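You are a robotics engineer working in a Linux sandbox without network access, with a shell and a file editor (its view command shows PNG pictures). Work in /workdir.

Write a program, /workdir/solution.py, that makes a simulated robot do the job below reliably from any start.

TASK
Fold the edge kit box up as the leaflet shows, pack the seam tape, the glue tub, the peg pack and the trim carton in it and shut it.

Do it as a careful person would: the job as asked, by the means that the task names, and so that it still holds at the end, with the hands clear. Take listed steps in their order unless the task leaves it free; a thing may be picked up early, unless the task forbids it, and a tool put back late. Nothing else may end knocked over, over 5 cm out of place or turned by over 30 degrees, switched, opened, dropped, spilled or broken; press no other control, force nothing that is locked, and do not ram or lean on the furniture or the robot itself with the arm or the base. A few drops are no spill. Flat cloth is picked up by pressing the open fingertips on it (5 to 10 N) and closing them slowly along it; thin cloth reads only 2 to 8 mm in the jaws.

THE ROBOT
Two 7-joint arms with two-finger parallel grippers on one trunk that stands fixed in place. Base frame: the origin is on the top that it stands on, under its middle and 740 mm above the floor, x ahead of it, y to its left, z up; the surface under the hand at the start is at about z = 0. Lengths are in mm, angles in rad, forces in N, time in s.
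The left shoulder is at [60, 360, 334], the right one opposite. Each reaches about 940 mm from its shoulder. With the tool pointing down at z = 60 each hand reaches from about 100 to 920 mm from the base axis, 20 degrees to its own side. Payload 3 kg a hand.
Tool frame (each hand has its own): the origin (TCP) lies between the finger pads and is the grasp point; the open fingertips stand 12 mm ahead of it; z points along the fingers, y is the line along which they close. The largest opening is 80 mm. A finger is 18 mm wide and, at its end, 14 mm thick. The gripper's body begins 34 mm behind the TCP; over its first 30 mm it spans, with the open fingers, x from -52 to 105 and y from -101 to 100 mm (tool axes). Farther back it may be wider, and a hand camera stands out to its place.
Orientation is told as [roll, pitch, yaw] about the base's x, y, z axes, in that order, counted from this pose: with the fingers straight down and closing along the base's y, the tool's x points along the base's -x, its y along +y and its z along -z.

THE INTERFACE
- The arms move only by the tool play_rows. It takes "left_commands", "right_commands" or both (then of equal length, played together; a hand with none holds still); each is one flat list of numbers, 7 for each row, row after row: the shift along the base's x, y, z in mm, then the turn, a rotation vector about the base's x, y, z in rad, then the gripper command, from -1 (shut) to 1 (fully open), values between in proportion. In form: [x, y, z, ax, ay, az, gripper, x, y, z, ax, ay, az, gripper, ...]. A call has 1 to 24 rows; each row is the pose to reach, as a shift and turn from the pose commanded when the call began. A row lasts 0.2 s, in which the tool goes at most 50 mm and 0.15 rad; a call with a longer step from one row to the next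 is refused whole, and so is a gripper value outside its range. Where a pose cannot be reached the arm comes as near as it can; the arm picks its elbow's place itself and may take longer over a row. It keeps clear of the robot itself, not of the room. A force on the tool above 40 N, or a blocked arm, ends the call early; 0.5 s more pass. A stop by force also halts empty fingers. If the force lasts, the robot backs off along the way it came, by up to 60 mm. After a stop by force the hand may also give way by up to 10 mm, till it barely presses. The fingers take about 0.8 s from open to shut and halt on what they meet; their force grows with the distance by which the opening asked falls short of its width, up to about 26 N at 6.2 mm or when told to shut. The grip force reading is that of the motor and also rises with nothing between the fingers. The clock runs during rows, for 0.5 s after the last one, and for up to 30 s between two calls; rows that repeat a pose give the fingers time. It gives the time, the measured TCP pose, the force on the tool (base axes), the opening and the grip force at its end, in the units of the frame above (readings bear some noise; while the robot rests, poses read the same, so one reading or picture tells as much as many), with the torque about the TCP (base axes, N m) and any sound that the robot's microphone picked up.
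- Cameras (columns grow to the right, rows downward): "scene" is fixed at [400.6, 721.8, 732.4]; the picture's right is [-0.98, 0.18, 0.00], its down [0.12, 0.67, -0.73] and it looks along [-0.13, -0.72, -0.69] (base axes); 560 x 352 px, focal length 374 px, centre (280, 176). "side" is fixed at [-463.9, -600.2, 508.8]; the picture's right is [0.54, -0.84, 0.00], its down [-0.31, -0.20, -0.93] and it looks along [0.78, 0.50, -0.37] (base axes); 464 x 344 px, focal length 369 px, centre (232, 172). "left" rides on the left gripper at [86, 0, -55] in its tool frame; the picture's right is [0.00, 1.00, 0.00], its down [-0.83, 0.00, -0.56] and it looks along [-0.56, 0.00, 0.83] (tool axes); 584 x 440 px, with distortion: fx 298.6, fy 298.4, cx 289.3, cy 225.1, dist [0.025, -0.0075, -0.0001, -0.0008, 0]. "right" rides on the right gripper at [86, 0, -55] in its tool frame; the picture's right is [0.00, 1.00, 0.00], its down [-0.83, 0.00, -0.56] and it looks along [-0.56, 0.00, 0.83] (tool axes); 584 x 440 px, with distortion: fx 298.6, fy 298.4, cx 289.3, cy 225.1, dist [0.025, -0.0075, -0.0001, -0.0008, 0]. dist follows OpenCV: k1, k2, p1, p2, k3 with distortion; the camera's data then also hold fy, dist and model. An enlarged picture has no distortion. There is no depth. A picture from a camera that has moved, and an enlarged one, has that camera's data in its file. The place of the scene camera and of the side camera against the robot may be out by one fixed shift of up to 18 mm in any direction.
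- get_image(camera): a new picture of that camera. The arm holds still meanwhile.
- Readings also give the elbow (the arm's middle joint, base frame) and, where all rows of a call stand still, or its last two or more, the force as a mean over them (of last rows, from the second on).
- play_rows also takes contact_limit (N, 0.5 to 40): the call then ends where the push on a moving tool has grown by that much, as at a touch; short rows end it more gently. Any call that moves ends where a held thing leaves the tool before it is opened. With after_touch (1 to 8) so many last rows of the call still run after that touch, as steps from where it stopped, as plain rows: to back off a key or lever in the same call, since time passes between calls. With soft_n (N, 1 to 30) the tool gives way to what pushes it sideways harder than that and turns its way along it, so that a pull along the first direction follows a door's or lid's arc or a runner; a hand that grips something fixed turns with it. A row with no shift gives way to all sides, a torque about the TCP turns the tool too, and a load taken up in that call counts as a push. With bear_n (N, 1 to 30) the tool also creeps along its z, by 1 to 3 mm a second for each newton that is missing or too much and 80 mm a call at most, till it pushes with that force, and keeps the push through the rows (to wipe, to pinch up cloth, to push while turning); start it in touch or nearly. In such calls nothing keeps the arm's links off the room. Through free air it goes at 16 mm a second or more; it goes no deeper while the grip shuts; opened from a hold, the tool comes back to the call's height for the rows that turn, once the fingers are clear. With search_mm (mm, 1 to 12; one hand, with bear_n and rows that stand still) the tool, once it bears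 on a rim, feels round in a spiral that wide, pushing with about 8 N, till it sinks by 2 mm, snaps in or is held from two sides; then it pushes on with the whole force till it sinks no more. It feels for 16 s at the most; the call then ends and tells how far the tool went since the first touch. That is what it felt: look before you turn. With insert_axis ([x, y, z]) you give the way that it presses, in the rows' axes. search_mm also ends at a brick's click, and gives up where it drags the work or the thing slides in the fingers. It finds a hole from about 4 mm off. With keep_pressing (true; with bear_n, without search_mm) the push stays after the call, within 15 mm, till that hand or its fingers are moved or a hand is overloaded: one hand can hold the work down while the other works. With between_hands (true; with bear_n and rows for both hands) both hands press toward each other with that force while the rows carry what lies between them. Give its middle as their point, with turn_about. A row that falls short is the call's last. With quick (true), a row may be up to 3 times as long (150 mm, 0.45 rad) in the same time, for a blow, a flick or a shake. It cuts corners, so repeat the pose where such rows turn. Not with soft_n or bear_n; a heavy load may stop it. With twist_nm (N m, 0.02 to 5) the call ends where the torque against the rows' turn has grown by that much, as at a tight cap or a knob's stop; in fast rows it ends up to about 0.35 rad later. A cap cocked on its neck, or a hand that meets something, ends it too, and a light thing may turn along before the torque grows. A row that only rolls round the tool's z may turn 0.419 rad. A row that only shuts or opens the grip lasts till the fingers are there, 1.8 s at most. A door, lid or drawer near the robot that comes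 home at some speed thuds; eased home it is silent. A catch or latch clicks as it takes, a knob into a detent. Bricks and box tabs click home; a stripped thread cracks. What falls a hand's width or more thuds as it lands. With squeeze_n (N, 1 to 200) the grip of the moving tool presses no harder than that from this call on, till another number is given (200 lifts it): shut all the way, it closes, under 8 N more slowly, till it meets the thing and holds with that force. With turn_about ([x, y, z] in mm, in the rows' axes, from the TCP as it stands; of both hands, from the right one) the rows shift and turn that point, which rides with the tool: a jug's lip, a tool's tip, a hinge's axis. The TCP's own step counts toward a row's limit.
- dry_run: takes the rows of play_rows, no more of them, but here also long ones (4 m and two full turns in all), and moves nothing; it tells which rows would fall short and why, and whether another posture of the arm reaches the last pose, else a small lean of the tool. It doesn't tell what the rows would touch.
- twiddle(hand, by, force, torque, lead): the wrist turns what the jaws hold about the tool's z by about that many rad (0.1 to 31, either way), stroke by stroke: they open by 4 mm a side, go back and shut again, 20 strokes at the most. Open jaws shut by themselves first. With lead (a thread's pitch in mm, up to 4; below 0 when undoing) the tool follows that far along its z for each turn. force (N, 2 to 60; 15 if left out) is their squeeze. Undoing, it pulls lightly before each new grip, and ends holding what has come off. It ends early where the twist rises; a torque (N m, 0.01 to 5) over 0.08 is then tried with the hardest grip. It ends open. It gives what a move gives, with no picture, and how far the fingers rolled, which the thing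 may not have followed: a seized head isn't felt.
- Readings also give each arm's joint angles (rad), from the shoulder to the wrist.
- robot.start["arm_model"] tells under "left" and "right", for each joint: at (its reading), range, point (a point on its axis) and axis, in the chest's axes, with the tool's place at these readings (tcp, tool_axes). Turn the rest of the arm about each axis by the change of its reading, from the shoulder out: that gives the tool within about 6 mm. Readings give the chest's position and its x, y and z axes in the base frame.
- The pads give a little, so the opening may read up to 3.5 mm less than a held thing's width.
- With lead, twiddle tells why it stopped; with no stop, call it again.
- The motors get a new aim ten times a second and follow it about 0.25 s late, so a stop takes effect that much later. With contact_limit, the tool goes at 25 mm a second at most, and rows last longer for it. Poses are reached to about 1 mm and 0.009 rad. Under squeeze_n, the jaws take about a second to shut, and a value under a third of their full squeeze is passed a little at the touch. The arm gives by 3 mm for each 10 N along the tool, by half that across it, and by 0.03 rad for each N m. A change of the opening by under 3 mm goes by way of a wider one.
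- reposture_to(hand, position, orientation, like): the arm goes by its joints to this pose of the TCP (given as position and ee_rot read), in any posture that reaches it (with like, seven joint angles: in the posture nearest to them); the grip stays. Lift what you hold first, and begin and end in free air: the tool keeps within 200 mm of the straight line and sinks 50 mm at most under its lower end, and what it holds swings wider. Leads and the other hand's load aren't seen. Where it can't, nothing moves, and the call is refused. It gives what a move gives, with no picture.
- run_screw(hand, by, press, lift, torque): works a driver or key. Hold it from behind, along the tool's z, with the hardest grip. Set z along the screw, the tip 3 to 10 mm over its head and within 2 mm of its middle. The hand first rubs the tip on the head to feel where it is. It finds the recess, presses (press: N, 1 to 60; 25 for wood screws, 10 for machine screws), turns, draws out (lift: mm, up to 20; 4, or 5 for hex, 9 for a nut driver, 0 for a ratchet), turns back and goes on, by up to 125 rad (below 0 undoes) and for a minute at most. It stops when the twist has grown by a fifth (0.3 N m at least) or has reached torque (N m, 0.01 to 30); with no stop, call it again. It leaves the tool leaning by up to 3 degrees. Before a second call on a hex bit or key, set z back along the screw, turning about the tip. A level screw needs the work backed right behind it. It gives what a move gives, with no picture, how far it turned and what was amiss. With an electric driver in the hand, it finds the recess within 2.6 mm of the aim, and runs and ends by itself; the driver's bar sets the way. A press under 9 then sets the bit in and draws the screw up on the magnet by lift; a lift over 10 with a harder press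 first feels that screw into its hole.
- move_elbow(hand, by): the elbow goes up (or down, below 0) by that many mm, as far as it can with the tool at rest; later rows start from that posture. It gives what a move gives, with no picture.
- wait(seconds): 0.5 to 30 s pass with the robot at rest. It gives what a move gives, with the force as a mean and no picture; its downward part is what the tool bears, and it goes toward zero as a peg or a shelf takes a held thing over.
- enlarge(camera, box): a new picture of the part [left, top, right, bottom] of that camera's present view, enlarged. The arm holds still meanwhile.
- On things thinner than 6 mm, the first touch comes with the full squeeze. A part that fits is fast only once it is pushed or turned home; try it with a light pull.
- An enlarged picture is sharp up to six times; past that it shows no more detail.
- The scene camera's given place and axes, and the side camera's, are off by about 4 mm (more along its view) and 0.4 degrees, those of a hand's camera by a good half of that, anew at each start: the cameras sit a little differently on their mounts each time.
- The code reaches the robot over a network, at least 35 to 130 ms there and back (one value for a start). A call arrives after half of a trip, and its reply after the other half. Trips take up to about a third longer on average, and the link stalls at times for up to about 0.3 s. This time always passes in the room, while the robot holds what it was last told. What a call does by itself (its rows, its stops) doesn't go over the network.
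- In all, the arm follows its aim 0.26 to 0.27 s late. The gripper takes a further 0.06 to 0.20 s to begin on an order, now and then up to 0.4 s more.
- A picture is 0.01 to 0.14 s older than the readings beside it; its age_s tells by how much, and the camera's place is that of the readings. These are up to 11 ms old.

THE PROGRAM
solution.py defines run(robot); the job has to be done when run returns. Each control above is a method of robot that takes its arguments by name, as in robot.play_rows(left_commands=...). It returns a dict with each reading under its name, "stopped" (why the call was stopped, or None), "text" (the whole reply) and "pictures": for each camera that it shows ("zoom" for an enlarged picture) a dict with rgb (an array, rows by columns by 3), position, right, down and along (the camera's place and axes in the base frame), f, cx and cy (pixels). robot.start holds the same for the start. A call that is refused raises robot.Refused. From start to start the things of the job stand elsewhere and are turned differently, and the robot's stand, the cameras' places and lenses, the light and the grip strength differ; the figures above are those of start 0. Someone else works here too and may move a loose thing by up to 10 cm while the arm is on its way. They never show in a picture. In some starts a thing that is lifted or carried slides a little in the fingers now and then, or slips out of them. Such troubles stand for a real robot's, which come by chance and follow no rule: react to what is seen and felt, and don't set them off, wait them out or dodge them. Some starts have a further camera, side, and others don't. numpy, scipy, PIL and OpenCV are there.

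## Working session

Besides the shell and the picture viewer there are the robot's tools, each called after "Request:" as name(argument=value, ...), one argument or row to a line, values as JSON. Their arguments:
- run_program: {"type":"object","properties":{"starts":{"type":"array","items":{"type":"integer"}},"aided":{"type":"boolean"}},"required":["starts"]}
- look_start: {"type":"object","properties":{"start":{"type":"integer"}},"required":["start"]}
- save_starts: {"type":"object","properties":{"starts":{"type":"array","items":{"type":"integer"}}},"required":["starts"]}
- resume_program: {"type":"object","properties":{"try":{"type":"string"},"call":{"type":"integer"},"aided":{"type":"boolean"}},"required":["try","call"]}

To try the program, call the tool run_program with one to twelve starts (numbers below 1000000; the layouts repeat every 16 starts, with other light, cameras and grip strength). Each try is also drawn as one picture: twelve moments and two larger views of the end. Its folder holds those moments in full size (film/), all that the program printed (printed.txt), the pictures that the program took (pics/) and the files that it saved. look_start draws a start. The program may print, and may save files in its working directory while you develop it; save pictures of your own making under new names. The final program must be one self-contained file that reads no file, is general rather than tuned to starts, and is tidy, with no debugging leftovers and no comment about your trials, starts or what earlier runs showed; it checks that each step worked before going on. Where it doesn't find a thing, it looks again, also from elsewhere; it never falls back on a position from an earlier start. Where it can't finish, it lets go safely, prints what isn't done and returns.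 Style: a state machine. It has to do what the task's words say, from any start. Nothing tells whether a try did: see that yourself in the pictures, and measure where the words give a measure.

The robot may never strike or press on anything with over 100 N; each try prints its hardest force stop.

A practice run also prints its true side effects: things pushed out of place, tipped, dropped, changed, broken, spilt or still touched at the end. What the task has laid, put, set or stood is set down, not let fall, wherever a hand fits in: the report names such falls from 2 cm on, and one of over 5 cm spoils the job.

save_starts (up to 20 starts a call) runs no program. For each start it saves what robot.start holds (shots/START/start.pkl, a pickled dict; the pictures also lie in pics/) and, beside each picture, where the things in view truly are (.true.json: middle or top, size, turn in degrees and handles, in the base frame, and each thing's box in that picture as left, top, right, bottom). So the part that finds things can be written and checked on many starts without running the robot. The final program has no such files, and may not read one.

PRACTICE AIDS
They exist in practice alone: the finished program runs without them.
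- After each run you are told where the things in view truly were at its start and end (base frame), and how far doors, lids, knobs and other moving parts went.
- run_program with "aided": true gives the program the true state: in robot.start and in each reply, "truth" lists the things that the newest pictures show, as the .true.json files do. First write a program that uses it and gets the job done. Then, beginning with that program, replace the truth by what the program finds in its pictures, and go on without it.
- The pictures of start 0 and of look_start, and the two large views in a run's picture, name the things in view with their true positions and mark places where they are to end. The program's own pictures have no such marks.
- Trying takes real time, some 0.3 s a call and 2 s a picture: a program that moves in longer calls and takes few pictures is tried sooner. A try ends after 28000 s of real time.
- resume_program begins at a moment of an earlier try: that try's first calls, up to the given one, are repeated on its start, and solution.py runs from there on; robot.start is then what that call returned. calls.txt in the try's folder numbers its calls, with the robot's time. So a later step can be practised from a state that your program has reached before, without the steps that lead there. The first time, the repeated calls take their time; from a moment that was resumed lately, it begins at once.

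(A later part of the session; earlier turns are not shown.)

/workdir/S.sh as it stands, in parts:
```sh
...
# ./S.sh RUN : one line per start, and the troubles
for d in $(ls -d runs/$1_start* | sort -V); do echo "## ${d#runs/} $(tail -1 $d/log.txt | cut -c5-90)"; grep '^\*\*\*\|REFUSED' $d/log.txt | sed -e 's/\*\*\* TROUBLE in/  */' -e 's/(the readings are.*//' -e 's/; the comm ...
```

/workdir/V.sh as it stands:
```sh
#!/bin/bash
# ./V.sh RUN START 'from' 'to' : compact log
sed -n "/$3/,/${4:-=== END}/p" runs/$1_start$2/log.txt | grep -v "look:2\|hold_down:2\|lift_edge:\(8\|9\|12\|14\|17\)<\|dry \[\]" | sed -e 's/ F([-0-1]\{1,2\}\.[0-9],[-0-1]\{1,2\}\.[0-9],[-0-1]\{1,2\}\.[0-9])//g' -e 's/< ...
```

```bash
cd /workdir && for s in 209 210 212 214 215 216 218 220 223 222; do echo "## $s"; grep -E "tuck_flap:(22|24|27|28|29|30)" runs/078_start$s/log.txt | head -6 | sed -e 's/<[a-z_]*:[0-9]*//' -e 's/ t[0-9]* / /' | cut -c1-200; done
```

```text
## 209
474 tuck_flap:22   R(32.9,-86.0,90.3) F(0.1,-1.1,0.4) w0.0 | LID=66 FL=73 (319.1,-61.5,-9.0)
476 tuck_flap:24   L(-11.6,91.2,33.1) F(0.5,2.2,0.1) w39.9 | FL=74 LID=65 (319.2,-61.5,-9.1)
477 tuck_flap:27   L(-11.1,92.9,33.1) F(-0.2,1.8,-1.2) w39.9 R(32.4,-76.0,57.6) F(-0.6,-1.5,3.8) w0.0 | BW=88 FL=100 LID=78 (318.5,-63.2,-8.9)
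478 tuck_flap:28   L(-11.1,93.0,33.2) F(-0.2,1.8,-0.1) w39.9 R(32.7,-76.1,56.9) F(-1.6,-1.9,8.4) w0.0 |  (318.5,-63.2,-8.9)
479 tuck_flap:29   L(-16.3,19.1,97.0) w39.9 R(32.8,-76.1,56.6) F(-0.7,-2.3,9.4) w0.0 | FL=97 LID=80 BW=86 (318.4,-63.2,-8.9)
480 tuck_flap:30   L(-15.6,12.2,69.3) F(-1.5,2.8,5.7) w39.8 R(32.8,-76.2,56.5) F(-0.4,-2.4,8.9) w0.0 | LID=82 LBE=90 (318.5,-63.2,-8.9)
## 210
617 tuck_flap:22   R(34.6,-84.0,90.7) F(0.4,0.6,1.0) w0.1 | LID=67 FL=76 BW=89 (316.1,-62.3,-8.3)
619 tuck_flap:24   L(-8.4,93.9,33.1) w41.2 R(34.6,-84.1,90.6) F(0.5,-1.5,1.4) w0.1 |  (316.1,-62.3,-8.3)
620 tuck_flap:27   R(34.2,-75.9,57.6) F(0.3,-1.8,4.6) w0.1 | BW=87 FL=98 LID=79 (315.8,-62.0,-7.7)
621 tuck_flap:28   L(-7.2,94.0,33.0) F(-0.0,2.0,-0.3) w40.2 R(33.9,-76.2,56.8) F(-1.7,-1.6,8.6) w0.1 |  (315.8,-62.0,-7.7)
622 tuck_flap:29   L(-13.6,20.5,95.9) w40.2 R(34.0,-76.2,56.6) F(-1.5,-2.2,9.8) w0.1 | FL=98 (316.3,-61.9,-8.1)
623 tuck_flap:30   L(-13.5,13.3,68.3) F(-0.5,1.2,7.0) w40.2 R(34.0,-76.4,56.4) F(-2.3,-1.0,8.7) w0.1 | LID=83 LBE=90 (316.1,-61.8,-7.9)
## 212
552 tuck_flap:22   R(35.7,-86.0,90.9) F(0.9,-1.1,1.0) w0.1 | LID=67 FL=71 BW=90 (314.1,-64.3,-9.9)
554 tuck_flap:24   L(-7.9,91.9,31.8) F(-0.1,1.9,0.3) w39.6 |  (314.1,-64.4,-9.8)
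555 tuck_flap:27   L(-7.8,92.6,31.9) F(-0.6,2.3,-0.4) w39.6 R(35.8,-77.0,57.2) F(-0.3,-2.6,3.0) w0.1 | BW=88 FL=99 LID=78 (314.0,-64.9,-9.7)
556 tuck_flap:28   L(-7.8,92.6,31.9) F(-0.4,2.6,-0.1) w39.6 R(35.8,-76.9,56.7) F(-1.9,-1.7,8.4) w0.1 |  (314.0,-64.9,-9.7)
557 tuck_flap:29   L(-13.3,18.8,95.6) w39.8 R(35.6,-77.0,56.6) F(-2.2,-2.0,10.2) w0.1 | FL=96 LID=81 BW=86 (314.2,-64.9,-9.5)
558 tuck_flap:30   L(-13.2,12.4,68.4) F(-2.8,1.1,6.7) w39.5 R(35.5,-77.0,56.4) F(-1.6,-2.1,9.7) w0.1 | LID=83 (314.2,-64.9,-9.5)
## 214
526 tuck_flap:22   R(34.5,-86.2,89.1) F(0.2,-1.5,0.9) w0.0 | LID=67 FL=74 (316.7,-60.3,-9.6)
528 tuck_flap:24   L(-8.0,91.3,32.2) F(-0.0,2.5,0.7) w39.9 | FL=75 LID=66 (316.3,-61.0,-9.5)
529 tuck_flap:27   L(-7.5,92.1,32.3) F(-0.3,2.4,1.0) w39.9 R(34.2,-79.0,57.5) F(0.4,-1.1,-0.7) w0.0 | BW=89 FL=97 LID=77 (315.8,-61.6,-9.4)
530 tuck_flap:28   L(-7.5,92.3,32.3) F(-0.3,2.2,-0.2) w39.9 R(34.4,-79.0,55.3) F(-1.8,-1.7,7.3) w0.0 | LID=78 (315.8,-61.8,-9.4)
531 tuck_flap:29   L(-12.8,17.6,94.9) F(1.0,-0.4,0.0) w40.0 R(34.3,-79.1,55.2) F(-2.8,-2.9,10.0) w0.0 | FL=92 LID=81 BW=86 (316.2,-61.6,-9.5)
532 tuck_flap:30   L(-15.3,10.5,67.8) F(0.2,0.7,1.9) w40.0 R(34.5,-78.9,55.1) F(-1.2,-1.1,9.7) w0.0 | LID=84 LBE=90 (316.2,-61.7,-9.6)
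## 215
585 tuck_flap:22   R(35.7,-85.8,90.9) F(-0.3,-0.4,1.0) w0.0 | LID=66 FL=73 (315.1,-63.7,-9.8)
587 tuck_flap:24   L(-9.6,91.6,32.5) F(0.1,1.7,0.6) w39.3 |  (315.1,-63.7,-9.8)
588 tuck_flap:27   L(-8.8,91.9,32.6) F(-0.3,3.0,0.3) w39.3 R(35.4,-77.5,57.2) F(-0.7,-1.3,2.9) w0.0 | FL=99 LID=77 (314.3,-63.7,-9.6)
589 tuck_flap:28   L(-8.8,92.1,32.6) F(-0.4,2.7,-0.1) w39.3 R(35.5,-77.2,56.7) F(0.8,-1.6,8.1) w0.0 |  (314.3,-63.8,-9.6)
590 tuck_flap:29   L(-12.2,19.1,96.8) w39.3 R(35.8,-77.4,56.4) F(-2.5,-2.0,10.7) w0.0 | FL=95 LID=80 BW=86 (314.2,-63.6,-9.6)
591 tuck_flap:30   L(-13.3,12.0,69.4) F(-0.2,-0.4,6.7) w39.4 R(35.4,-77.4,56.2) F(-2.6,-2.7,9.6) w0.0 | LID=82 LBE=89 (314.3,-63.6,-9.3)
## 216
595 tuck_flap:22   R(34.7,-85.1,90.5) F(-0.0,0.1,1.0) w0.4 | LID=67 FL=74 BW=89 (316.9,-59.7,-8.6)
597 tuck_flap:24   L(-8.2,92.7,33.5) w39.7 |  (316.9,-59.2,-8.6)
598 tuck_flap:27   R(34.1,-76.9,57.5) F(-1.7,-0.4,3.1) w0.4 | BW=87 FL=97 LID=79 (316.9,-60.1,-8.3)
599 tuck_flap:28   L(-7.7,94.3,33.5) F(-0.1,1.9,-0.2) w39.7 R(34.5,-76.6,56.7) F(-1.9,-0.7,9.0) w0.4 |  (316.9,-60.2,-8.3)
600 tuck_flap:29   L(-12.8,20.0,95.7) w39.7 R(34.2,-77.0,56.6) F(-1.6,0.3,10.4) w0.4 |  (317.2,-59.9,-8.2)
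601 tuck_flap:30   L(-12.7,12.9,68.6) F(-0.5,0.6,6.9) w39.7 R(34.5,-76.7,56.4) F(-2.3,-0.6,9.3) w0.4 | LID=83 LBE=90 (316.9,-60.2,-8.3)
## 218
559 tuck_flap:22   R(33.8,-86.0,92.3) w0.2 | LID=65 FL=73 (315.5,-63.8,-9.3)
561 tuck_flap:24   L(-9.2,91.2,33.1) F(-0.1,1.3,-0.3) w39.8 R(34.0,-85.5,92.3) F(0.7,-0.9,1.7) w0.2 | FL=74 (315.4,-64.3,-9.4)
562 tuck_flap:27   L(-8.7,92.0,33.2) F(0.6,2.4,0.1) w39.5 R(33.8,-76.9,57.6) F(-0.2,-1.9,3.7) w0.2 | BW=89 FL=102 LID=77 (315.3,-65.1,-9.0)
563 tuck_flap:28   L(-8.7,92.2,33.2) F(-0.4,2.3,-0.7) w39.5 R(33.9,-76.8,57.0) F(0.6,-3.3,7.8) w0.2 |  (315.2,-65.2,-9.0)
564 tuck_flap:29   L(-15.5,19.2,97.1) w39.6 R(34.0,-76.5,56.7) F(-0.5,-1.7,9.8) w0.2 | FL=97 LID=80 BW=86 (315.4,-65.4,-9.2)
565 tuck_flap:30   L(-15.4,12.8,68.9) F(-1.5,2.5,6.8) w39.5 R(33.9,-76.6,56.6) F(0.9,-1.9,9.5) w0.2 | LID=82 LBE=89 (315.4,-65.3,-9.2)
## 220
610 tuck_flap:22   R(36.0,-85.0,91.9) w0.0 | LID=67 FL=73 BW=89 (315.5,-61.0,-9.6)
612 tuck_flap:24   L(-9.2,91.8,34.0) F(0.2,1.6,-0.8) w39.6 |  (315.2,-61.3,-9.4)
613 tuck_flap:27   L(-7.7,92.1,34.1) F(-0.6,2.1,-0.9) w39.6 R(36.0,-77.8,57.5) F(-0.5,-2.1,1.3) w0.0 | FL=99 LID=78 (314.2,-61.2,-9.0)
614 tuck_flap:28   L(-7.7,92.3,34.1) F(-0.2,2.5,0.1) w39.6 R(35.9,-77.6,56.5) F(-1.4,-1.9,8.2) w0.0 |  (314.2,-61.3,-9.0)
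615 tuck_flap:29   L(-12.7,17.6,96.9) F(0.7,-0.5,-1.3) w39.6 R(36.0,-77.7,56.3) F(-2.4,-0.4,10.4) w0.0 | FL=95 LID=80 BW=86 (314.1,-61.2,-9.0)
616 tuck_flap:30   L(-12.4,10.9,69.8) F(-1.5,0.7,6.7) w39.4 R(35.7,-77.6,56.2) F(-2.2,-1.8,10.4) w0.0 | LID=82 LBE=90 (314.4,-61.3,-8.9)
## 223
554 tuck_flap:22   R(33.9,-84.6,90.9) F(-0.0,0.1,1.1) w0.0 | LID=67 FL=74 BW=89 (318.2,-63.6,-9.6)
556 tuck_flap:24   L(-9.9,92.1,33.5) F(0.5,1.6,0.0) w39.6 |  (318.2,-63.4,-9.5)
557 tuck_flap:27   L(-10.1,92.4,33.6) F(-0.0,2.1,0.2) w39.6 R(33.6,-76.2,58.0) F(0.1,-1.7,2.5) w0.0 | FL=101 LID=77 (318.5,-63.8,-9.3)
558 tuck_flap:28   L(-10.1,92.4,33.6) F(-0.3,2.3,-0.2) w39.6 R(33.9,-76.5,56.8) F(-1.4,-1.0,8.0) w0.0 |  (318.5,-63.8,-9.3)
559 tuck_flap:29   L(-15.9,19.1,96.6) F(0.8,-0.7,0.3) w39.6 R(34.1,-76.4,56.6) F(-2.6,-1.2,9.8) w0.0 | FL=97 LID=80 BW=86 (318.4,-63.9,-9.3)
560 tuck_flap:30   L(-15.5,12.9,68.9) F(-1.1,1.2,6.6) w39.6 R(34.1,-76.4,56.4) F(-1.5,-0.1,9.8) w0.0 | LID=82 (318.4,-63.9,-9.2)
## 222
559 tuck_flap:22   R(35.7,-85.3,92.0) F(0.1,-0.6,0.9) w0.1 | LID=66 FL=74 BW=89 (315.6,-65.2,-9.4)
561 tuck_flap:24   L(-10.1,92.7,34.3) F(0.8,0.8,0.3) w41.0 |  (315.7,-65.1,-9.4)
562 tuck_flap:27   L(-6.3,93.6,34.3) F(0.1,2.3,-0.5) w43.5 R(35.5,-75.9,58.1) F(0.0,-1.6,3.7) w0.1 | BW=87 FL=100 LID=78 (313.8,-65.1,-8.5)
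563 tuck_flap:28   L(-5.3,95.1,34.3) F(-0.3,1.8,0.5) w40.7 R(33.3,-75.8,58.8) F(-1.1,-1.6,8.2) w3.3 | BW=86 FL=98 (314.8,-66.6,-7.0) STOP stopped in row 3 (right hand): the force on the tool passed it
```

```bash
cd /workdir && ls runs/078_start222 runs/078_start222/film | head -40; cat dev.py
```

```text
runs/078_start222:
calls.txt
film
film.png
joints.txt
log.txt
looks.pkl
pics
printed.txt
snaps.pkl
solution.py

runs/078_start222/film:
00_0s.png
01_48s.png
02_83s.png
03_139s.png
04_197s.png
05_308s.png
06_427s.png
07_628s.png
08_733s.png
09_907s.png
10_1061s.png
11_1260s.png


# ================================================================ development logging (not part of the final program)
import pickle, time, sys, base64, zlib, traceback
np.set_printoptions(precision=1, suppress=True, linewidth=220)
D_ = dict(n=0, t=0.0, known={}, things={}, t0=time.time(), box=None, job=None, pics=[], cpu=0.0, tilt=0, notes=[])
LOG_ = open('log.txt', 'w')
QLOG_ = open('joints.txt', 'w')
RENAME_ = {'lid flap': 'flap', 'left lid wing': 'left wing', 'right lid wing': 'right wing'}
RESUME_ = None
STOP_AT_ = None
PATCH_ = lambda job: None


def log(*a):
    print(*a, file=LOG_, flush=True)


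def ab_(n):
    return 'LID' if n == 'lid' else 'FL' if n == 'flap' else ''.join(w[0] for w in n.split()).upper()


def v_(v, d=1):
    return '(' + ','.join(f'{x:.{d}f}' for x in v) + ')'


def fr_(f):
    return f'({f.o[0]:.1f},{f.o[1]:.1f},{f.yaw:.1f})'


def remember_(reply):
    truth = reply.get('truth') or []
    changed = {}
    for x in truth:
        if 'now' in x:
            n = RENAME_.get(x['name'][13:], x['name'][13:])
            if abs(D_['known'].get(n, 0) - x['now']) >= 1:
                changed[n] = x['now']
            D_['known'][n] = x['now']
        elif 'centre' in x:
            D_['things'][x['name']] = x
    b = [x for x in truth if x['name'] == 'edge kit box']
    if b:
        box = Frame(*b[0]['centre'][:2], b[0]['yaw'])
        D_['tilt'] = b[0]['tilt']
        C = {'right side': (111, 0), 'left side': (-111, 0), 'front wall': (0, -106), 'back wall': (0, 106), 'lid': (0, 207),
             'wall top': (0, -134), 'flap': (0, 303.4)}
        T = panel_frames(D_['known'])
        a, w = [(0, 0)], [b[0]['centre'][:2]]
        for x in truth:
            n = RENAME_.get(x['name'][13:], x['name'][13:])
            if n in C and (n not in ('lid', 'flap') or any(y['name'].endswith('back wall') for y in truth)):
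                a.append((T[n][0] @ [*C[n], 1.5] + T[n][1])[:2]); w.append(x['centre'][:2])
        if len(a) > 3:
            a, w = np.array(a, float), np.array(w, float)
            a0, w0 = a - a.mean(0), w - w.mean(0)
            yaw = math.degrees(math.atan2((a0[:, 0] * w0[:, 1] - a0[:, 1] * w0[:, 0]).sum(), (a0 * w0).sum()))
            box = Frame(*(w.mean(0) - turn_z(yaw)[:2, :2] @ a.mean(0)), yaw)
        D_['box'] = box
    return changed


HB_ = {'body': ((0, 0, -67), (20, 102, 33)), 'mid': ((0, 0, -72), (31, 55, 28)), 'small': ((-40, 0, -61), (12, 18, 19)),
       'cam': ((90, 0, -62), (15, 18, 18)), 'brk': ((50, 0, -76), (30, 8, 12))}


def hand_sdf_(P, pose):
    L = (P - pose.p) @ pose.R
    o = {}
    for n, (c, h) in HB_.items():
        q = np.abs(L - c) - h
        o[n] = (np.linalg.norm(np.maximum(q, 0), axis=1) + np.minimum(q.max(1), 0)).min()
    o['wrist'] = (np.linalg.norm(L - np.c_[np.zeros((len(L), 2)), np.clip(L[:, 2], -225, -135)], axis=1) - 46).min()
    n = min(o, key=o.get)
    return o[n], n


def hp_():
    o = []
    for c, h in HB_.values():
        G = np.array(np.meshgrid(*[np.linspace(-v, v, max(2, int(v / 6) + 1)) for v in h])).reshape(3, -1).T
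        o.append(G[(np.abs(np.abs(G) - h) < 1e-6).sum(1) >= 2] + c)
    o.append([(46 * math.cos(a), 46 * math.sin(a), z) for a in np.arange(0, 6.28, 0.4) for z in range(-260, -100, 25)])
    return np.vstack(o)


HP_ = hp_()


def where_():
    f, names = sys._getframe(2), []
    while f:
        c = f.f_code
        s = f.f_locals.get('self')
        if isinstance(s, (Folder, Packer, Bench, Job)) and c.co_name not in ('run',) and not c.co_name.endswith('_'):
            names.append(f'{c.co_name}:{f.f_lineno - c.co_firstlineno}')
        f = f.f_back
    return '<'.join(names[:2])


plain_call_ = Arms.call


def call_(self, control, **arguments):
    at = where_()
    try:
        reply = plain_call_(self, control, **arguments)
    except Trouble as e:
        log(D_['n'], at, 'REFUSED', str(e)[:300])
        raise
    D_['n'] += 1
    D_['t'] = reply.get('clock', D_['t'])
    changed = remember_(reply)
    angles = ' '.join(f'{ab_(k)}={v:.0f}' for k, v in changed.items())
    if control == 'dry_run':
        log(D_['n'], at, 'dry', [(k, str(v)[:160]) for k, v in reply.items() if 'short' in k])
    elif control == 'get_image':
        D_['pics'].append((D_['n'], arguments['camera']))
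        if angles:
            log(D_['n'], at, 'img |', angles)
    else:
        X = D_['box'] or (D_['job'].bench.box if D_['job'] else None) or BASE
        in_base = 'lower' in at and 'pack' not in at or any(w in at for w in ('take', 'park', 'fetch', 'tour', 'set_down', 'withdraw'))
        F = BASE if in_base else X
        s, poses = '', {}
        for h in HANDS:
            R = Rotation.from_euler('xyz', reply[h + '_ee_rot']).as_matrix() @ TOOL_DOWN
            poses[h] = Pose(np.array(reply[h + '_position'], float), R)
            force = np.array(reply.get(h + '_mean force', reply[h + '_force']), float)
            if h + '_commands' in arguments or arguments.get('hand') == h or np.linalg.norm(force) > 1.8:
                s += f' {h[0].upper()}{v_(F.local(poses[h].p + 12 * R[:, 2]))}'
                s += f' F{v_(force @ F.Q)}' if np.linalg.norm(force) > 1.0 else ''
                s += f' w{reply[h + "_grip_width"]:.1f}'
        for h, o in (HANDS, HANDS[::-1]):
            d, n = hand_sdf_(HP_ @ poses[o].R.T + poses[o].p, poses[h])
            if d < 10:
                s += f' !{h}.{n}-hand {d:.0f}'
        text, stop = reply['text'], reply['stopped']
        print(D_['n'], at or '-', *reply['left_joint angles'], *reply['right_joint angles'], file=QLOG_, flush=True)
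        for h in HANDS:
            q = np.array(reply[h + '_joint angles'])
            lo, hi = np.array(self.robot.start['arm_model'][h]['range']).T if 'arm_model' in self.robot.start else (-9, 9)
            if (np.minimum(q - lo, hi - q) < 0.03).any() or 'out of reach' in text:
                s += f' q{h[0]}' + v_(q, 2)
        notes = [m for m in re.findall(r'heard: [^\n]*|row \d+: the [^\n]{0,80}|leant on[^\n]{0,60}', text)]
        if stop:
            notes.append('touch' if 'as much as was asked' in stop else 'STOP ' + stop[:150])
        b = D_['box']
        log(D_['n'], f't{D_["t"]:.0f}', at, control if control != 'play_rows' else '', s, '|', angles,
            (fr_(b) + (f' tilt{D_["tilt"]}' if D_['tilt'] else '')) if b and not in_base else '', *notes)
    return reply


Arms.call = call_
plain_find_ = Bench.find_box
plain_fit_ = fit_box


def fit_box(*a, **k):
    D_['fit'] = plain_fit_(*a, **k)
    return D_['fit']


def compare_(bench, tag):
    T, f = D_['box'], D_['fit']
    s = f'  FIT {tag} {fr_(f.box)} n{f.matched} {f.share:.2f}'
    if T:
        s += f' err{v_([*T.local(f.box.o)[:2], f.box.yaw - T.yaw])}'
    s += ' ' + ' '.join(f'{ab_(k)}={v:.0f}/{D_["known"].get(k, 0):.0f}' for k, v in f.folds.items() if k not in bench.settled)
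    log(s)


def find_box_(self, views):
    before = dict(box=(*self.box.o[:2], self.box.yaw), folds=dict(self.folds), hoped=dict(self.hoped), locked=set(self.settled),
                  seats={h: s.copy() for h, s in self.seats.items()}, pics=D_['pics'][-len(views):], known=dict(D_['known']),
                  true=D_['box'] and (*D_['box'].o[:2], D_['box'].yaw), at=where_())
    t = time.process_time()
    ok = plain_find_(self, views)
    compare_(self, f'{"ok" if ok else "FAILED"} {time.process_time() - t:.1f}s')
    D_.setdefault('looks', []).append(before)
    pickle.dump(D_['looks'], open('looks.pkl', 'wb'))
    return ok


Bench.find_box = find_box_
plain_fit_item_ = fit_item


def fit_item(view, item, near, foot=0.0, **k):
    score, place = plain_fit_item_(view, item, near, foot, **k)
    x = D_['things'].get(item.name)
    s = f'  SPOT {item.name} {score:.2f} {fr_(place)} moved{v_((place.o - near.o)[:2])}'
    if x:
        s += f' err{v_(place.o[:2] - x["centre"][:2])} {0 if item.round else wrap(place.yaw - x["yaw"], 0, 180):.0f} z{x["foot_top_z"]} tilt{x["tilt"]}'
    if foot:
        s += f' inbox{v_(D_["job"].bench.box.local(place.o)[:2])}'
    log(s, 'pic', D_['pics'][-1:])
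    return score, place


plain_offset_ = held_offset


def held_offset(view, item, place, foot):
    o, x = plain_offset_(view, item, place, foot), D_['things'].get(item.name)
    log(f'  HELD {item.name} {o}', x and f'true {place.local(x["centre"])[0]:.1f} z{x["foot_top_z"]} tilt{x["tilt"]}', 'pic', D_['pics'][-1:])
    return o


def snapshot_(job):
    b, p = job.bench, job.packer
    fr = lambda f: f and (*map(float, f.o[:2]), float(f.yaw))
    return dict(n=D_['n'], t=D_['t'], state=job.state, box=fr(b.box), folds={k: float(v) for k, v in b.folds.items()},
                hoped={k: float(v) for k, v in b.hoped.items()},
                locked=sorted(b.settled), places={i.name: fr(f) for i, f in b.places.items()},
                bare=None if b.bare is None else np.packbits(b.bare).tobytes(), leaflet=fr(b.leaflet),
                wall=b.wall and float(b.wall), seats={h: s.tolist() for h, s in b.seats.items()},
                packed=[i.name for i in p.packed], casts={h: np.array(c).tolist() for h, c in b.casts.items()}, known=dict(D_['known']), tours=b.tours)


def restore_(job, s):
    b, p, I = job.bench, job.packer, {i.name: i for i in ITEMS}
    job.state, b.box, b.folds, b.hoped, b.settled = s['state'], Frame(*s['box']), s['folds'], s['hoped'], set(s['locked'])
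    b.places = {I[n]: Frame(*f) for n, f in s['places'].items()}
    b.bare = np.unpackbits(np.frombuffer(s['bare'], np.uint8))[:TABLE.shape[0] * TABLE.shape[1]].reshape(TABLE.shape).copy()
    b.leaflet, b.wall, b.tours = Frame(*s['leaflet']), s['wall'], s['tours']
    b.seats = {h: np.array(v) for h, v in s['seats'].items()}
    p.packed = {I[n] for n in s["packed"]}
    b.casts = s.get('casts', b.casts)
    D_['known'].update(s['known'])
    D_['n'] += s['n']
    PATCH_(job)


class Quit_(Exception):
    pass


def run(robot):
    if RESUME_:
        robot.start = {**robot.start, **robot.wait(seconds=0.5)}
        D_['n'] += 1
    job = D_['job'] = Job(robot)
    remember_(robot.start)
    if RESUME_:
        restore_(job, pickle.loads(zlib.decompress(base64.b64decode(RESUME_))))
    snaps = []

    def wrapped(name, state):
        def step_():
            if name == STOP_AT_:
                raise Quit_
            snaps.append(snapshot_(job))
            pickle.dump(snaps, open('snaps.pkl', 'wb'))
            log(f'=== {name} | call {D_["n"]} t{D_["t"]:.0f} real {time.time() - D_["t0"]:.0f}')
            try:
                state()
            except Trouble as e:
                log(f'*** TROUBLE in {name}: {e}')
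                raise
            if name == 'find everything':
                compare_(job.bench, 'survey')
                log('  leaflet', fr_(job.bench.leaflet), 'wall', job.bench.wall, *[f'{i.name}{fr_(f)}' for i, f in job.bench.places.items()])
        return step_

    job.states = {name: wrapped(name, state) for name, state in job.states.items()}
    plain_recover = job.recover

    def recover_():
        try:
            plain_recover()
        except Trouble as e:
            log(f'*** TROUBLE in recovery: {e}')
            raise

    job.recover = recover_
    try:
        job.run()
    except Quit_:
        pass
    except Exception:
        log('*** CRASH', traceback.format_exc())
        print(traceback.format_exc()[-600:])
    log(f'=== END state={job.state} call {D_["n"]} t{D_["t"]:.0f} real {time.time() - D_["t0"]:.0f}')
```

```bash
cd /workdir && for r in $(ls runs | cut -d_ -f1 | sort -u | tail -16); do n=$(ls -d runs/${r}_* | wc -l); echo "== $r ($n)"; grep -h '^\*\*\*' runs/${r}_*/log.txt 2>/dev/null | sed -e 's/\*\*\* TROUBLE in //' -e 's/stopped in row [0-9]* //' -e 's/(the readings.*//' -e 's/; the commanded.*//' | grep -v "held thing left" | cut -c1-110 | sort | uniq -c | sort -rn | head -12; done
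```

```text
== 061 (6)
      2 turn in the right front ear: the finger missed the right ear
      2 clear the table: no hand reaches the peg pack
      1 recovery: a pose is out of reach
      1 recovery: (left hand): the force on the tool passed its limit at 40 N 
      1 fold up the left side: a pose is out of reach
      1 fold up the left side: (right hand): the force on the tool passed its limit at 40 N 
      1 clear the table: the seam tape is not between the fingers
      1 clear the table: play_rows was refused: row 1 steps farther than a row can; nothing moved
      1 clear the table: no hand reaches the trim carton
      1 clear the table: no hand reaches the seam tape or the peg pack
      1 clear the table: no hand reaches the seam tape
== 062 (10)
      7 clear the table: (right hand): the force on the tool passed its limit at 40 N 
      3 clear the table: the hand does not get at the glue tub
      2 roll and lock the front wall: the edge slipped off the finger
      2 fold up the left side: the edge slipped off the finger
      2 clear the table: the trim carton is not where it was
      2 clear the table: the hand does not get at the peg pack
      1 clear the table: the fingers find no seam tape to press on
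      1 clear the table: the fingers find no peg pack to press on
== 063 (1)
== 064 (5)
      3 roll and lock the front wall: a pose is out of reach
      3 recovery: (right hand): the force on the tool passed its limit at 40 N 
      2 fold up the left side: the box did not come along
      2 fold up the left side: (left hand): the arm was blocked (arm near the other arm)
      2 clear the table: a finger came down on something beside the trim carton
      1 roll and lock the front wall: the tabs are not in their slots
      1 recovery: (right hand): the force on the tool passed its limit at 41 N 
      1 clear the table: the glue tub is not between the fingers
== 065 (1)
      1 roll and lock the front wall: (right hand): the force on the tool passed its limit at 43 N 
      1 recovery: (left hand): the force on the tool passed its limit at 43 N 
== 066 (1)
      2 shut the lid: the box is not where it was
== 067 (1)
== 068 (8)
      8 recovery: a pose is out of reach
      6 recovery: the box is not found
      6 pack the seam tape: a finger came down on the seam tape
      4 shut the lid: the box is not where it was
      3 crease the flap: the flap does not give way
      3 clear the table: the hand does not get at the peg pack
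      2 clear the table: a pose is out of reach
      1 roll and lock the front wall: the tabs are not in their slots
      1 roll and lock the front wall: the inner wall does not close up to the front wall
      1 recovery: the trim carton is not found
      1 clear the table: the trim carton is not between the fingers
      1 clear the table: the seam tape is not between the fingers
== 069 (12)
      3 roll and lock the front wall: the front wall stands at 53 degrees
      3 roll and lock the front wall: the front wall stands at 48 degrees
      3 roll and lock the front wall: the front wall stands at 46 degrees
      3 recovery: the left hand does not get clear of the work
      3 recovery: (left hand): the arm was blocked (arm near the robot's body)
      2 fold up the left side: the left hand does not get clear of the work
      1 roll and lock the front wall: (right hand): the force on the tool passed its limit at 45 N 
      1 roll and lock the front wall: (right hand): the force on the tool passed its limit at 42 N 
      1 roll and lock the front wall: (right hand): the force on the tool passed its limit at 40 N 
      1 roll and lock the front wall: (left hand): the arm was blocked (arm near the robot's body)
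      1 raise the back wall: the back wall stands at 25 degrees
      1 clear the table: the trim carton is not between the fingers
== 070 (8)
     15 turn in the right front ear: the box is not where it was
      1 find everything: the trim carton is not found
      1 clear the table: the glue tub is not between the fingers
      1 clear the table: a finger came down on something beside the peg pack
== 071 (10)
      4 roll and lock the front wall: FORCED
      4 find everything: the trim carton is not found
      4 clear the table: the hand does not get at the peg pack
      2 roll and lock the front wall: the inner wall does not close up to the front wall
      2 roll and lock the front wall: a pose is out of reach
      1 clear the table: a pose is out of reach
      1 clear the table: a finger came down on something beside the trim carton
== 074 (1)
== 075 (12)
     12 roll and lock the front wall: (right hand): the force on the tool passed its limit at 40 N 
      8 clear the table: a pose is out of reach
      7 roll and lock the front wall: the inner wall does not close up to the front wall
      5 roll and lock the front wall: a pose is out of reach
      4 pack the peg pack: a finger came down on the peg pack
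      3 roll and lock the front wall: the finger finds no edge
      2 roll and lock the front wall: (right hand): the force on the tool passed its limit at 43 N 
      2 roll and lock the front wall: (left hand): the force on the tool passed its limit at 40 N 
      2 clear the table: the peg pack is not between the fingers
      1 turn in the right front ear: the box is not where it was
      1 roll and lock the front wall: (right hand): the force on the tool passed its limit at 48 N 
      1 roll and lock the front wall: (right hand): the force on the tool passed its limit at 47 N 
== 076 (1)
      1 roll and lock the front wall: (right hand): the force on the tool passed its limit at 41 N 
== 077 (1)
== 078 (12)
      3 roll and lock the front wall: the inner wall does not close up to the front wall
      3 clear the table: a pose is out of reach
      2 shut the lid: (left hand): the force on the tool passed its limit at 41 N 
      1 turn in the left front ear: the box is not where it was
      1 shut the lid: (right hand): the force on the tool passed its limit at 40 N 
      1 shut the lid: (left hand): the force on the tool passed its limit at 40 N 
      1 clear the table: the seam tape is not between the fingers
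      1 clear the table: the peg pack is not between the fingers
      1 clear the table: the glue tub is not between the fingers
      1 clear the table: a finger came down on something beside the glue tub
```

```bash
cd /workdir && W=200 ./V.sh 078 208 'clear the table' | grep -v "tour:\|dry" | head -90
```

```text
=== clear the table | call 15 real 26
16 get_at:3   L(320,225,317) w80.1 |  (215,85,26)
18 take:4   R(403,-228,118) w61.2 |  
  SPOT trim carton 1.68 (407,-227,-32) moved(3,1) err(1,0) 0 z[0, 20.0] tilt0
20 grasp:2   R(407,-226,35) w61.2 |  
21 grasp:3   R(406,-226,8) w61.2 |  
22 grasp:5   R(406,-226,8) w44.1 |  
23 convey:1   R(407,-226,39) w44.1 |  
24 convey:1   R(372,-368,40) w44.1 |  
25 <genexpr>:0   R(372,-367,16) w44.1 |  
26 lower:6   R(371,-368,8) w44.1 |   touch
27 release:1   R(371,-368,8) w61.2 |  
28 set_down:10   R(372,-367,117) w61.2 |  
  SPOT trim carton 1.83 (371,-369,-90) moved(-1,-1) err(-1,-1) 0 z[0, 20.0] tilt0
30 withdraw:1   R(365,-367,188) w61.2 |  
33 take:4   R(276,-259,113) w66.0 |  
  SPOT glue tub 1.73 (266,-282,0) moved(2,-2) err(0,-1) 0 z[0, 23.0] tilt0
35 grasp:2   R(269,-277,35) w66.0 |  
36 grasp:3   R(267,-279,26) w66.2 |   touch
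37 grasp:3   R(267,-279,26) w65.9 |   touch
*** TROUBLE in clear the table: a finger came down on something beside the glue tub
38 let_go:14   R(-108,-343,65) w65.9 |  (215,85,26)
39 let_go:15   R(-108,-342,108) w65.9 |  (215,85,26)
40 let_go:15   L(122,32,247) w80.1 R(-30,-269,247) w80.3 |  (215,85,26)
41 let_go:15 reposture_to  R(-30,-269,248) w80.3 |  (215,85,26)
  FIT ok 0.1s (214,84,26) n335 1.00 err(-0,-0,0) 
=== clear the table | call 58 real 109
59 get_at:3   L(320,225,318) w80.1 |  (215,85,26)
62 take:4   R(235,-229,109) w65.8 |  
  SPOT glue tub 1.73 (219,-257,0) moved(-1,-1) err(0,-1) 0 z[0, 23.0] tilt0
64 grasp:2   R(222,-250,34) w65.8 |  
65 grasp:3   R(218,-258,8) w65.8 |  
66 grasp:5   R(218,-258,7) w48.9 |  
67 convey:1   R(228,-242,39) w48.9 |  
68 convey:1   R(327,-207,39) w48.9 |  
69 <genexpr>:0   R(328,-206,16) w48.9 |  
70 lower:6   R(328,-206,7) w48.9 |   touch
71 release:1   R(328,-206,7) w65.7 |  
72 set_down:10   R(342,-177,109) w65.7 |  
  SPOT glue tub 1.73 (329,-206,0) moved(1,-2) err(0,-2) 0 z[0, 23.0] tilt0
74 withdraw:1   R(342,-177,179) w65.7 |  
75 fetch:10   R(310,-170,247) w79.8 |  
76 fetch:10 reposture_to  R(310,-170,247) w79.8 |  
78 take:4   R(328,-205,117) w65.8 |  
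  SPOT glue tub 1.72 (329,-206,0) moved(0,0) err(0,-2) 0 z[0, 23.0] tilt0
80 grasp:2   R(329,-205,36) w65.8 |  
81 grasp:3   R(328,-204,8) w65.8 |  
82 grasp:5   R(328,-204,8) w48.4 |  
83 convey:1   R(328,-205,40) w18.9 |   STOP stopped in row 6 (right hand): the held thing left the tool; the commanded pose is now the measured one
*** TROUBLE in clear the table: stopped in row 6 (right hand): the held thing left the tool; the commanded pose is now the measured one
84 let_go:9   R(-30,-309,40) w38.9 |  (215,85,26)
85 let_go:14   R(-30,-311,82) w38.9 |  (215,85,26)
86 let_go:15   R(-31,-309,107) w38.9 qr(0.58,-0.21,-0.07,3.01,-0.03,0.35,-1.03) |  (215,85,26)
87 let_go:15   L(122,32,247) w80.1 R(-31,-269,248) w79.9 |  (215,85,26)
  FIT ok 0.1s (215,84,27) n336 1.00 err(-0,-0,0) 
=== clear the table | call 103 real 184
104 get_at:3   L(319,224,317) w80.1 |  (215,85,26)
106 take:4   R(315,-204,117) w65.7 qr(0.88,-0.31,-0.44,3.03,-0.33,0.41,-0.80) |  
  SPOT glue tub 1.73 (319,-206,0) moved(3,-2) err(0,-1) 0 z[0, 23.0] tilt0
108 grasp:2   R(319,-206,35) w65.7 |  
109 grasp:3   R(318,-206,6) w65.7 |  
110 grasp:5   R(318,-206,6) w48.3 |  
111 convey:1   R(318,-206,40) w48.3 |  
112 convey:1   R(452,-376,40) w48.3 |  
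113 <genexpr>:0   R(451,-375,16) w48.3 |  
114 lower:6   R(451,-376,6) w48.3 |   touch
115 release:1   R(451,-376,6) w65.5 |  
116 set_down:10   R(452,-376,118) w65.5 |  
  SPOT glue tub 1.72 (451,-376,0) moved(-1,0) err(0,-2) 0 z[0, 23.0] tilt0
118 withdraw:1   R(364,-376,186) w65.5 |  
121 take:4   R(191,-164,113) w69.5 |  
  SPOT seam tape 1.81 (191,-189,0) moved(-1,-1) err(0,0) 0 z[0, 19.0] tilt0
123 grasp:2   R(190,-185,35) w69.5 |  
124 grasp:3   R(191,-190,7) w69.5 |  
125 grasp:5   R(191,-190,7) w54.7 |  
126 convey:1   R(191,-177,38) w54.7 |  
127 convey:1   R(304,-169,41) w19.3 |   STOP stopped in row 10 (right hand): the held thing left the tool; the commanded pose is now the measured one
*** TROUBLE in clear the table: stopped in row 10 (right hand): the held thing left the tool; the commanded pose is now the measured one
128 let_go:9   R(-35,-267,41) w39.1 |  (215,85,26)
129 let_go:14   R(-29,-257,81) w39.1 |  (215,85,26)
130 let_go:15   R(-30,-256,108) w39.1 |  (215,85,26)
131 let_go:15   L(122,33,247) w80.1 R(-32,-270,248) w79.8 |  (215,85,26)
  FIT ok 0.0s (215,84,26) n333 1.00 err(-0,0,0) 
=== clear the table | call 147 real 274
148 get_at:3   L(320,224,317) w80.1 |  (215,85,26)
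150 take:4   R(292,-171,116) w69.8 qr(0.31,-0.31,0.49,3.03,0.36,0.41,-1.12) |  
  SPOT seam tape 1.85 (292,-170,0) moved(0,2) err(0,0) 0 z[0, 19.0] tilt0
152 grasp:2   R(291,-169,34) w69.8 |  
153 grasp:3   R(292,-169,7) w69.8 |  
154 grasp:5   R(292,-169,7) w53.8 |  
```

```bash
cd /workdir && W=230 ./V.sh 078 211 'clear the table' | grep -v "tour:\|let_go" | tail -42; grep -c "dry" runs/078_start211/log.txt
```

```text
  SPOT glue tub 1.72 (492,-188,0) moved(0,0) err(-1,-1) 0 z[0, 23.0] tilt0
75 withdraw:1   R(364,-189,187) w65.5 |  
78 take:4   R(54,-137,111) w55.3 |  
  SPOT peg pack 1.68 (88,-178,-46) moved(0,-2) err(0,-1) 0 z[0, 22.0] tilt0
80 grasp:2   R(64,-156,35) w55.3 qr(0.17,-0.38,1.88,3.03,0.45,0.49,-0.81) |  
81 grasp:3   R(71,-163,8) w55.3 qr(-0.19,-0.42,2.25,3.01,0.55,0.37,-0.87) |  
82 grasp:5   R(71,-163,7) w0.1 qr(-0.20,-0.42,2.26,3.01,0.55,0.36,-0.87) |  
*** TROUBLE in clear the table: the peg pack is not between the fingers
  FIT ok 0.1s (210,134,2) n361 1.00 err(0,-0,-0) 
=== clear the table | call 103 real 202
104 get_at:3   L(200,289,317) w80.1 |  (210,135,2)
105 can_follow:3 dry [('right hand would fall short', "row 7, 8, 9, 10 (row 7: the arm would meet the robot's body; short by 22.0 mm and 0.0 rad; no clear posture reaches the last pose from here; it does with the to")]
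106 can_follow:3 dry [('right hand would fall short', "row 7, 8, 10 (row 7: the arm would meet the robot's body; short by 25.0 mm and 0.0 rad; no clear posture reaches the last pose from here; it does with the tool ")]
107 can_follow:3 dry [('right hand would fall short', "row 7 (row 7: the arm would meet the robot's body; short by 8.0 mm and 0.0 rad; another posture of the arm reaches the last pose)")]
108 can_follow:3 dry [('right hand would fall short', "row 7, 8, 9, 10 (row 7: the arm would meet the robot's body; short by 32.0 mm and 0.0 rad; no clear posture reaches the last pose from here; it does with the to")]
111 take:4   R(93,-178,105) w56.0 qr(1.66,-0.25,0.02,3.03,-0.41,0.96,-0.26) |  
  SPOT peg pack 1.81 (129,-226,-47) moved(-3,-2) err(0,-1) 0 z[0, 22.0] tilt0
113 grasp:2   R(102,-192,56) w56.0 ql(0.16,-0.67,-0.34,2.67,-0.23,1.12,-1.06) qr(2.76,-0.11,-1.22,3.03,-0.74,0.81,-0.04) |  
*** TROUBLE in clear the table: a pose is out of reach
  FIT ok 0.1s (210,134,2) n350 0.99 err(0,-0,-0) 
=== clear the table | call 133 real 256
134 get_at:3   L(200,286,318) w80.1 |  (210,135,2)
135 can_follow:3 dry [('right hand would fall short', "row 7, 8, 9, 10 (row 7: the arm would meet the robot's body; short by 19.0 mm and 0.0 rad; no clear posture reaches the last pose from here; it does with the to")]
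136 can_follow:3 dry [('right hand would fall short', "row 7, 8, 9, 10 (row 7: the arm would meet the robot's body; short by 29.0 mm and 0.0 rad; no clear posture reaches the last pose from here; it does with the to")]
137 can_follow:3 dry [('right hand would fall short', "row 7, 8, 10 (row 7: the arm would meet the robot's body; short by 22.0 mm and 0.0 rad; no clear posture reaches the last pose from here; it does with the tool ")]
138 can_follow:3 dry [('right hand would fall short', "row 7 (row 7: the arm would meet the robot's body; short by 5.0 mm and 0.0 rad; another posture of the arm reaches the last pose)")]
141 take:4   R(92,-178,105) w56.4 qr(1.85,-0.27,-0.19,3.03,-0.47,0.97,-0.21) |  
  SPOT peg pack 1.82 (129,-226,-48) moved(-3,-2) err(0,-1) -1 z[0, 22.0] tilt0
143 grasp:2   R(101,-193,63) w56.4 ql(0.17,-0.67,-0.34,2.67,-0.23,1.13,-1.04) qr(2.72,-0.19,-1.21,3.03,-0.79,0.88,-0.00) |   row 3: the arm would meet the robot's body; short by 7.0 mm and 0.0 rad)
*** TROUBLE in clear the table: a pose is out of reach
  FIT ok 0.0s (210,134,2) n347 0.99 err(0,-0,-0) 
=== clear the table | call 163 real 308
164 get_at:3   L(200,288,317) w80.1 |  (210,135,2)
165 can_follow:3 dry [('right hand would fall short', "row 7, 8, 9, 10 (row 7: the arm would meet the robot's body; short by 21.0 mm and 0.0 rad; no clear posture reaches the last pose from here; it does with the to")]
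166 can_follow:3 dry [('right hand would fall short', "row 7, 8, 9, 10 (row 7: the arm would meet the robot's body; short by 30.0 mm and 0.0 rad; no clear posture reaches the last pose from here; it does with the to")]
167 can_follow:3 dry [('right hand would fall short', "row 7, 8, 10 (row 7: the arm would meet the robot's body; short by 24.0 mm and 0.0 rad; no clear posture reaches the last pose from here; it does with the tool ")]
168 can_follow:3 dry [('right hand would fall short', "row 7 (row 7: the arm would meet the robot's body; short by 6.0 mm and 0.0 rad; another posture of the arm reaches the last pose)")]
171 take:4   R(93,-178,105) w56.1 qr(1.88,-0.26,-0.23,3.02,-0.48,0.98,-0.20) |  
  SPOT peg pack 1.80 (129,-226,-48) moved(-3,-2) err(0,-1) -1 z[0, 22.0] tilt0
173 grasp:2   R(103,-193,60) w56.1 ql(0.15,-0.66,-0.32,2.67,-0.22,1.12,-1.06) qr(2.72,-0.16,-1.21,3.03,-0.79,0.85,-0.01) |  
*** TROUBLE in clear the table: a pose is out of reach
=== END state=clear the table call 177 real 332
25
```

```bash
cd /workdir && cat tmp/w1.py; cat tmp/gr.py; ls tmp | tr '\n' ' ' | cut -c1-1500; sed -n 1,60p armsim.py
```

```text
import sys; sys.path.insert(0,'/workdir')
import numpy as np, math
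from kin import ARM
np.set_printoptions(precision=2,suppress=True)
A=ARM['right']; print(A.rng.T)
S=np.array([60,-360,334.])
def show(q):
    x,R,P,Ax=A.fk(np.array(q)); z=R[:,2]; W=x-215*z
    # wrist centre: nearest point of axis 5 to axis 6
    t=np.linalg.lstsq(np.c_[Ax[4],-Ax[5]],P[5]-P[4],rcond=None)[0]; C=P[4]+t[0]*Ax[4]
    print(x.round(0),'lean',round(math.degrees(math.acos(-z[2]))),'toward',round(math.degrees(math.atan2(-z[1],-z[0]))),'bearing',round(math.degrees(math.atan2(W[1]-S[1],W[0]-S[0]))),'room',round(np.linalg.norm(W-S)-290),'centre',round(np.linalg.norm(C-S)),'off',((C-x)@R).round(0),'q',np.array(q))
for run,calls in(('075_start209',(33,35,36,38)),('075_start223',(76,78)),('075_start211',(78,80)),('069_start1',(18,20,21,34,36))):
    for l in open(f'runs/{run}/joints.txt'):
        w=l.split()
        if int(w[0]) in calls: show([float(v) for v in w[-7:]])
"""grips chosen while clearing, per layout"""
import sys,os; sys.path.insert(0,'/workdir'); sys.argv=sys.argv[:1]+sys.argv[1:]
G={'__name__':'x'}; exec(open('/workdir/fake2.py').read().split("if __name__")[0].replace("open('fk_src.py','w').write(src)",""),G); globals().update({k:v for k,v in G.items() if k!='__name__'})
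G['STOP_AT_']='fold up the left side'
pt=Packer.take
def take(s,item,grip):
    lean=math.degrees(math.acos(min(1,-grip.R[2,2]))); sp=TABLE.distances(s.others(item))
    if lean>1 or shoulder_room('right',grip,hover(grip))<18: OUT.append(f"{item.name[:4]} l{lean:.0f} r{shoulder_room('right', grip, backed_off(grip, CARRY_HEIGHT), hover(grip)):.0f} g{s.room(grip,sp):.0f};")
    return pt(s,item,grip)
Packer.take=take
for n in map(int,sys.argv[1:]):
    OUT=[]; r=Fake2(n); r.wall=664 if n in(4,8,10) else 712; r.show=0; D_['job']=None; G['run'](r)
    print(n,*OUT,*[f'{k[1]} {v[0]:.0f} {v[2].split("<")[0]};' for k,v in r.marks.items() if k[1] in('twist','reach','feet','item') or v[0]<-8],flush=True)
a.png a.txt b.txt c1.py cols.pkl cols.py cols2.py cols3.py cols4.py d1.py d2.py d3.py d4.py d5.py dbg.py e.py ed1.py ed2.py ed3.py ed4.py ed5.py edge.py f1.txt f2.txt fake_sol.py fk g1.py g2.py gr.py hand.png leaf.png lib.py log.txt m1.py o1.py o1.txt o2.py o2.txt o3.py o4.py o5.py o6.py o7.py o8.py old_roll.py ortho.png ov.png ov.py p1.py pc.py pk.py pk2.txt pk3.py rolltab.py s1.py s2.py s22.py scenes0.png scenes1.png sides.png sp2.py sp3.py sp4.py sp5.py spots.pkl spots.py src_061 src_068 src_069 src_071 src_075 src_078 src_old sub.py sweep.py t.py t2.py t_looks.py t_spots.py t_survey.py top.txt v.png v.py v1.py v10.py v2.py v3.py v4.py v5.py v6.py v7.py v9.py w1.py x1.py 
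import numpy as np, math
from scipy.spatial.transform import Rotation as Rot
from kin import ARM
def track(h,q,p,R,W=np.ones(7),lam=1e-4,sub=1):
    A_=ARM[h]; lo=A_.rng[:,0]; hi=A_.rng[:,1]; q=q.copy()
    for k in range(30):
        x,Q,P,A=A_.fk(q); e=np.r_[(p-x)/1000,0.3*Rot.from_matrix(R@Q.T).as_rotvec()]
        if np.linalg.norm(e)<1e-4: break
        J=np.vstack([np.cross(A,x-P).T/1000,0.3*A.T]); w=W.copy()
        for _ in range(3):
            dq=w*(J.T@np.linalg.solve((J*w)@J.T+lam*np.eye(6),e)); bad=((q+dq<lo)|(q+dq>hi))&(w>0)
            if not bad.any(): break
            w[bad]=0
        dq*=min(1,0.1/np.abs(dq).max()); q=np.clip(q+dq,lo,hi)
    return q,np.linalg.norm(e)*1000
def capsules(h,q):
    x,R,P,A=ARM[h].fk(q); S=P[1]; E=P[3]; u=A[2]*np.sign(A[2]@(E-S))
    Wc=P[5]+A[5]*((P[4]-P[5])@A[5]); f=A[4]*np.sign(A[4]@(Wc-E)); sd=A[5]*SIDE[h]; z=R[:,2]
    F=x-207*z
    return {'up':(S,S+230*u,62),'elbow':(E-55*A[3],E+55*A[3],60),'fore':(Wc-320*f,Wc-210*f,60),'bulge':(Wc-200*f+70*sd,Wc+85*sd,42),
     'l6':(Wc-20*sd,Wc+60*sd,52),'l67':(Wc,F,48),'l7':(F-50*z,x-125*z,45),'hand':(x-67*z-70*R[:,1],x-67*z+70*R[:,1],31),'cam':(x-62*z+90*R[:,0],x-76*z,15)}
SIDE={'left':-1,'right':1}
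def segd(a,b,c,d):
    t=np.linspace(0,1,9)[:,None]; p=a+(b-a)*t; v=d-c; s=np.clip((p-c)@v/(v@v),0,1)[:,None]
    return np.linalg.norm(p-c-s*v,axis=1).min()
def gap(ql,qr,skip=('hand','cam')):
    L=capsules('left',ql); R=capsules('right',qr)
    return min((segd(*a[:2],*b[:2])-a[2]-b[2],n,m) for n,a in L.items() for m,b in R.items() if not(n in skip and m in skip))
```

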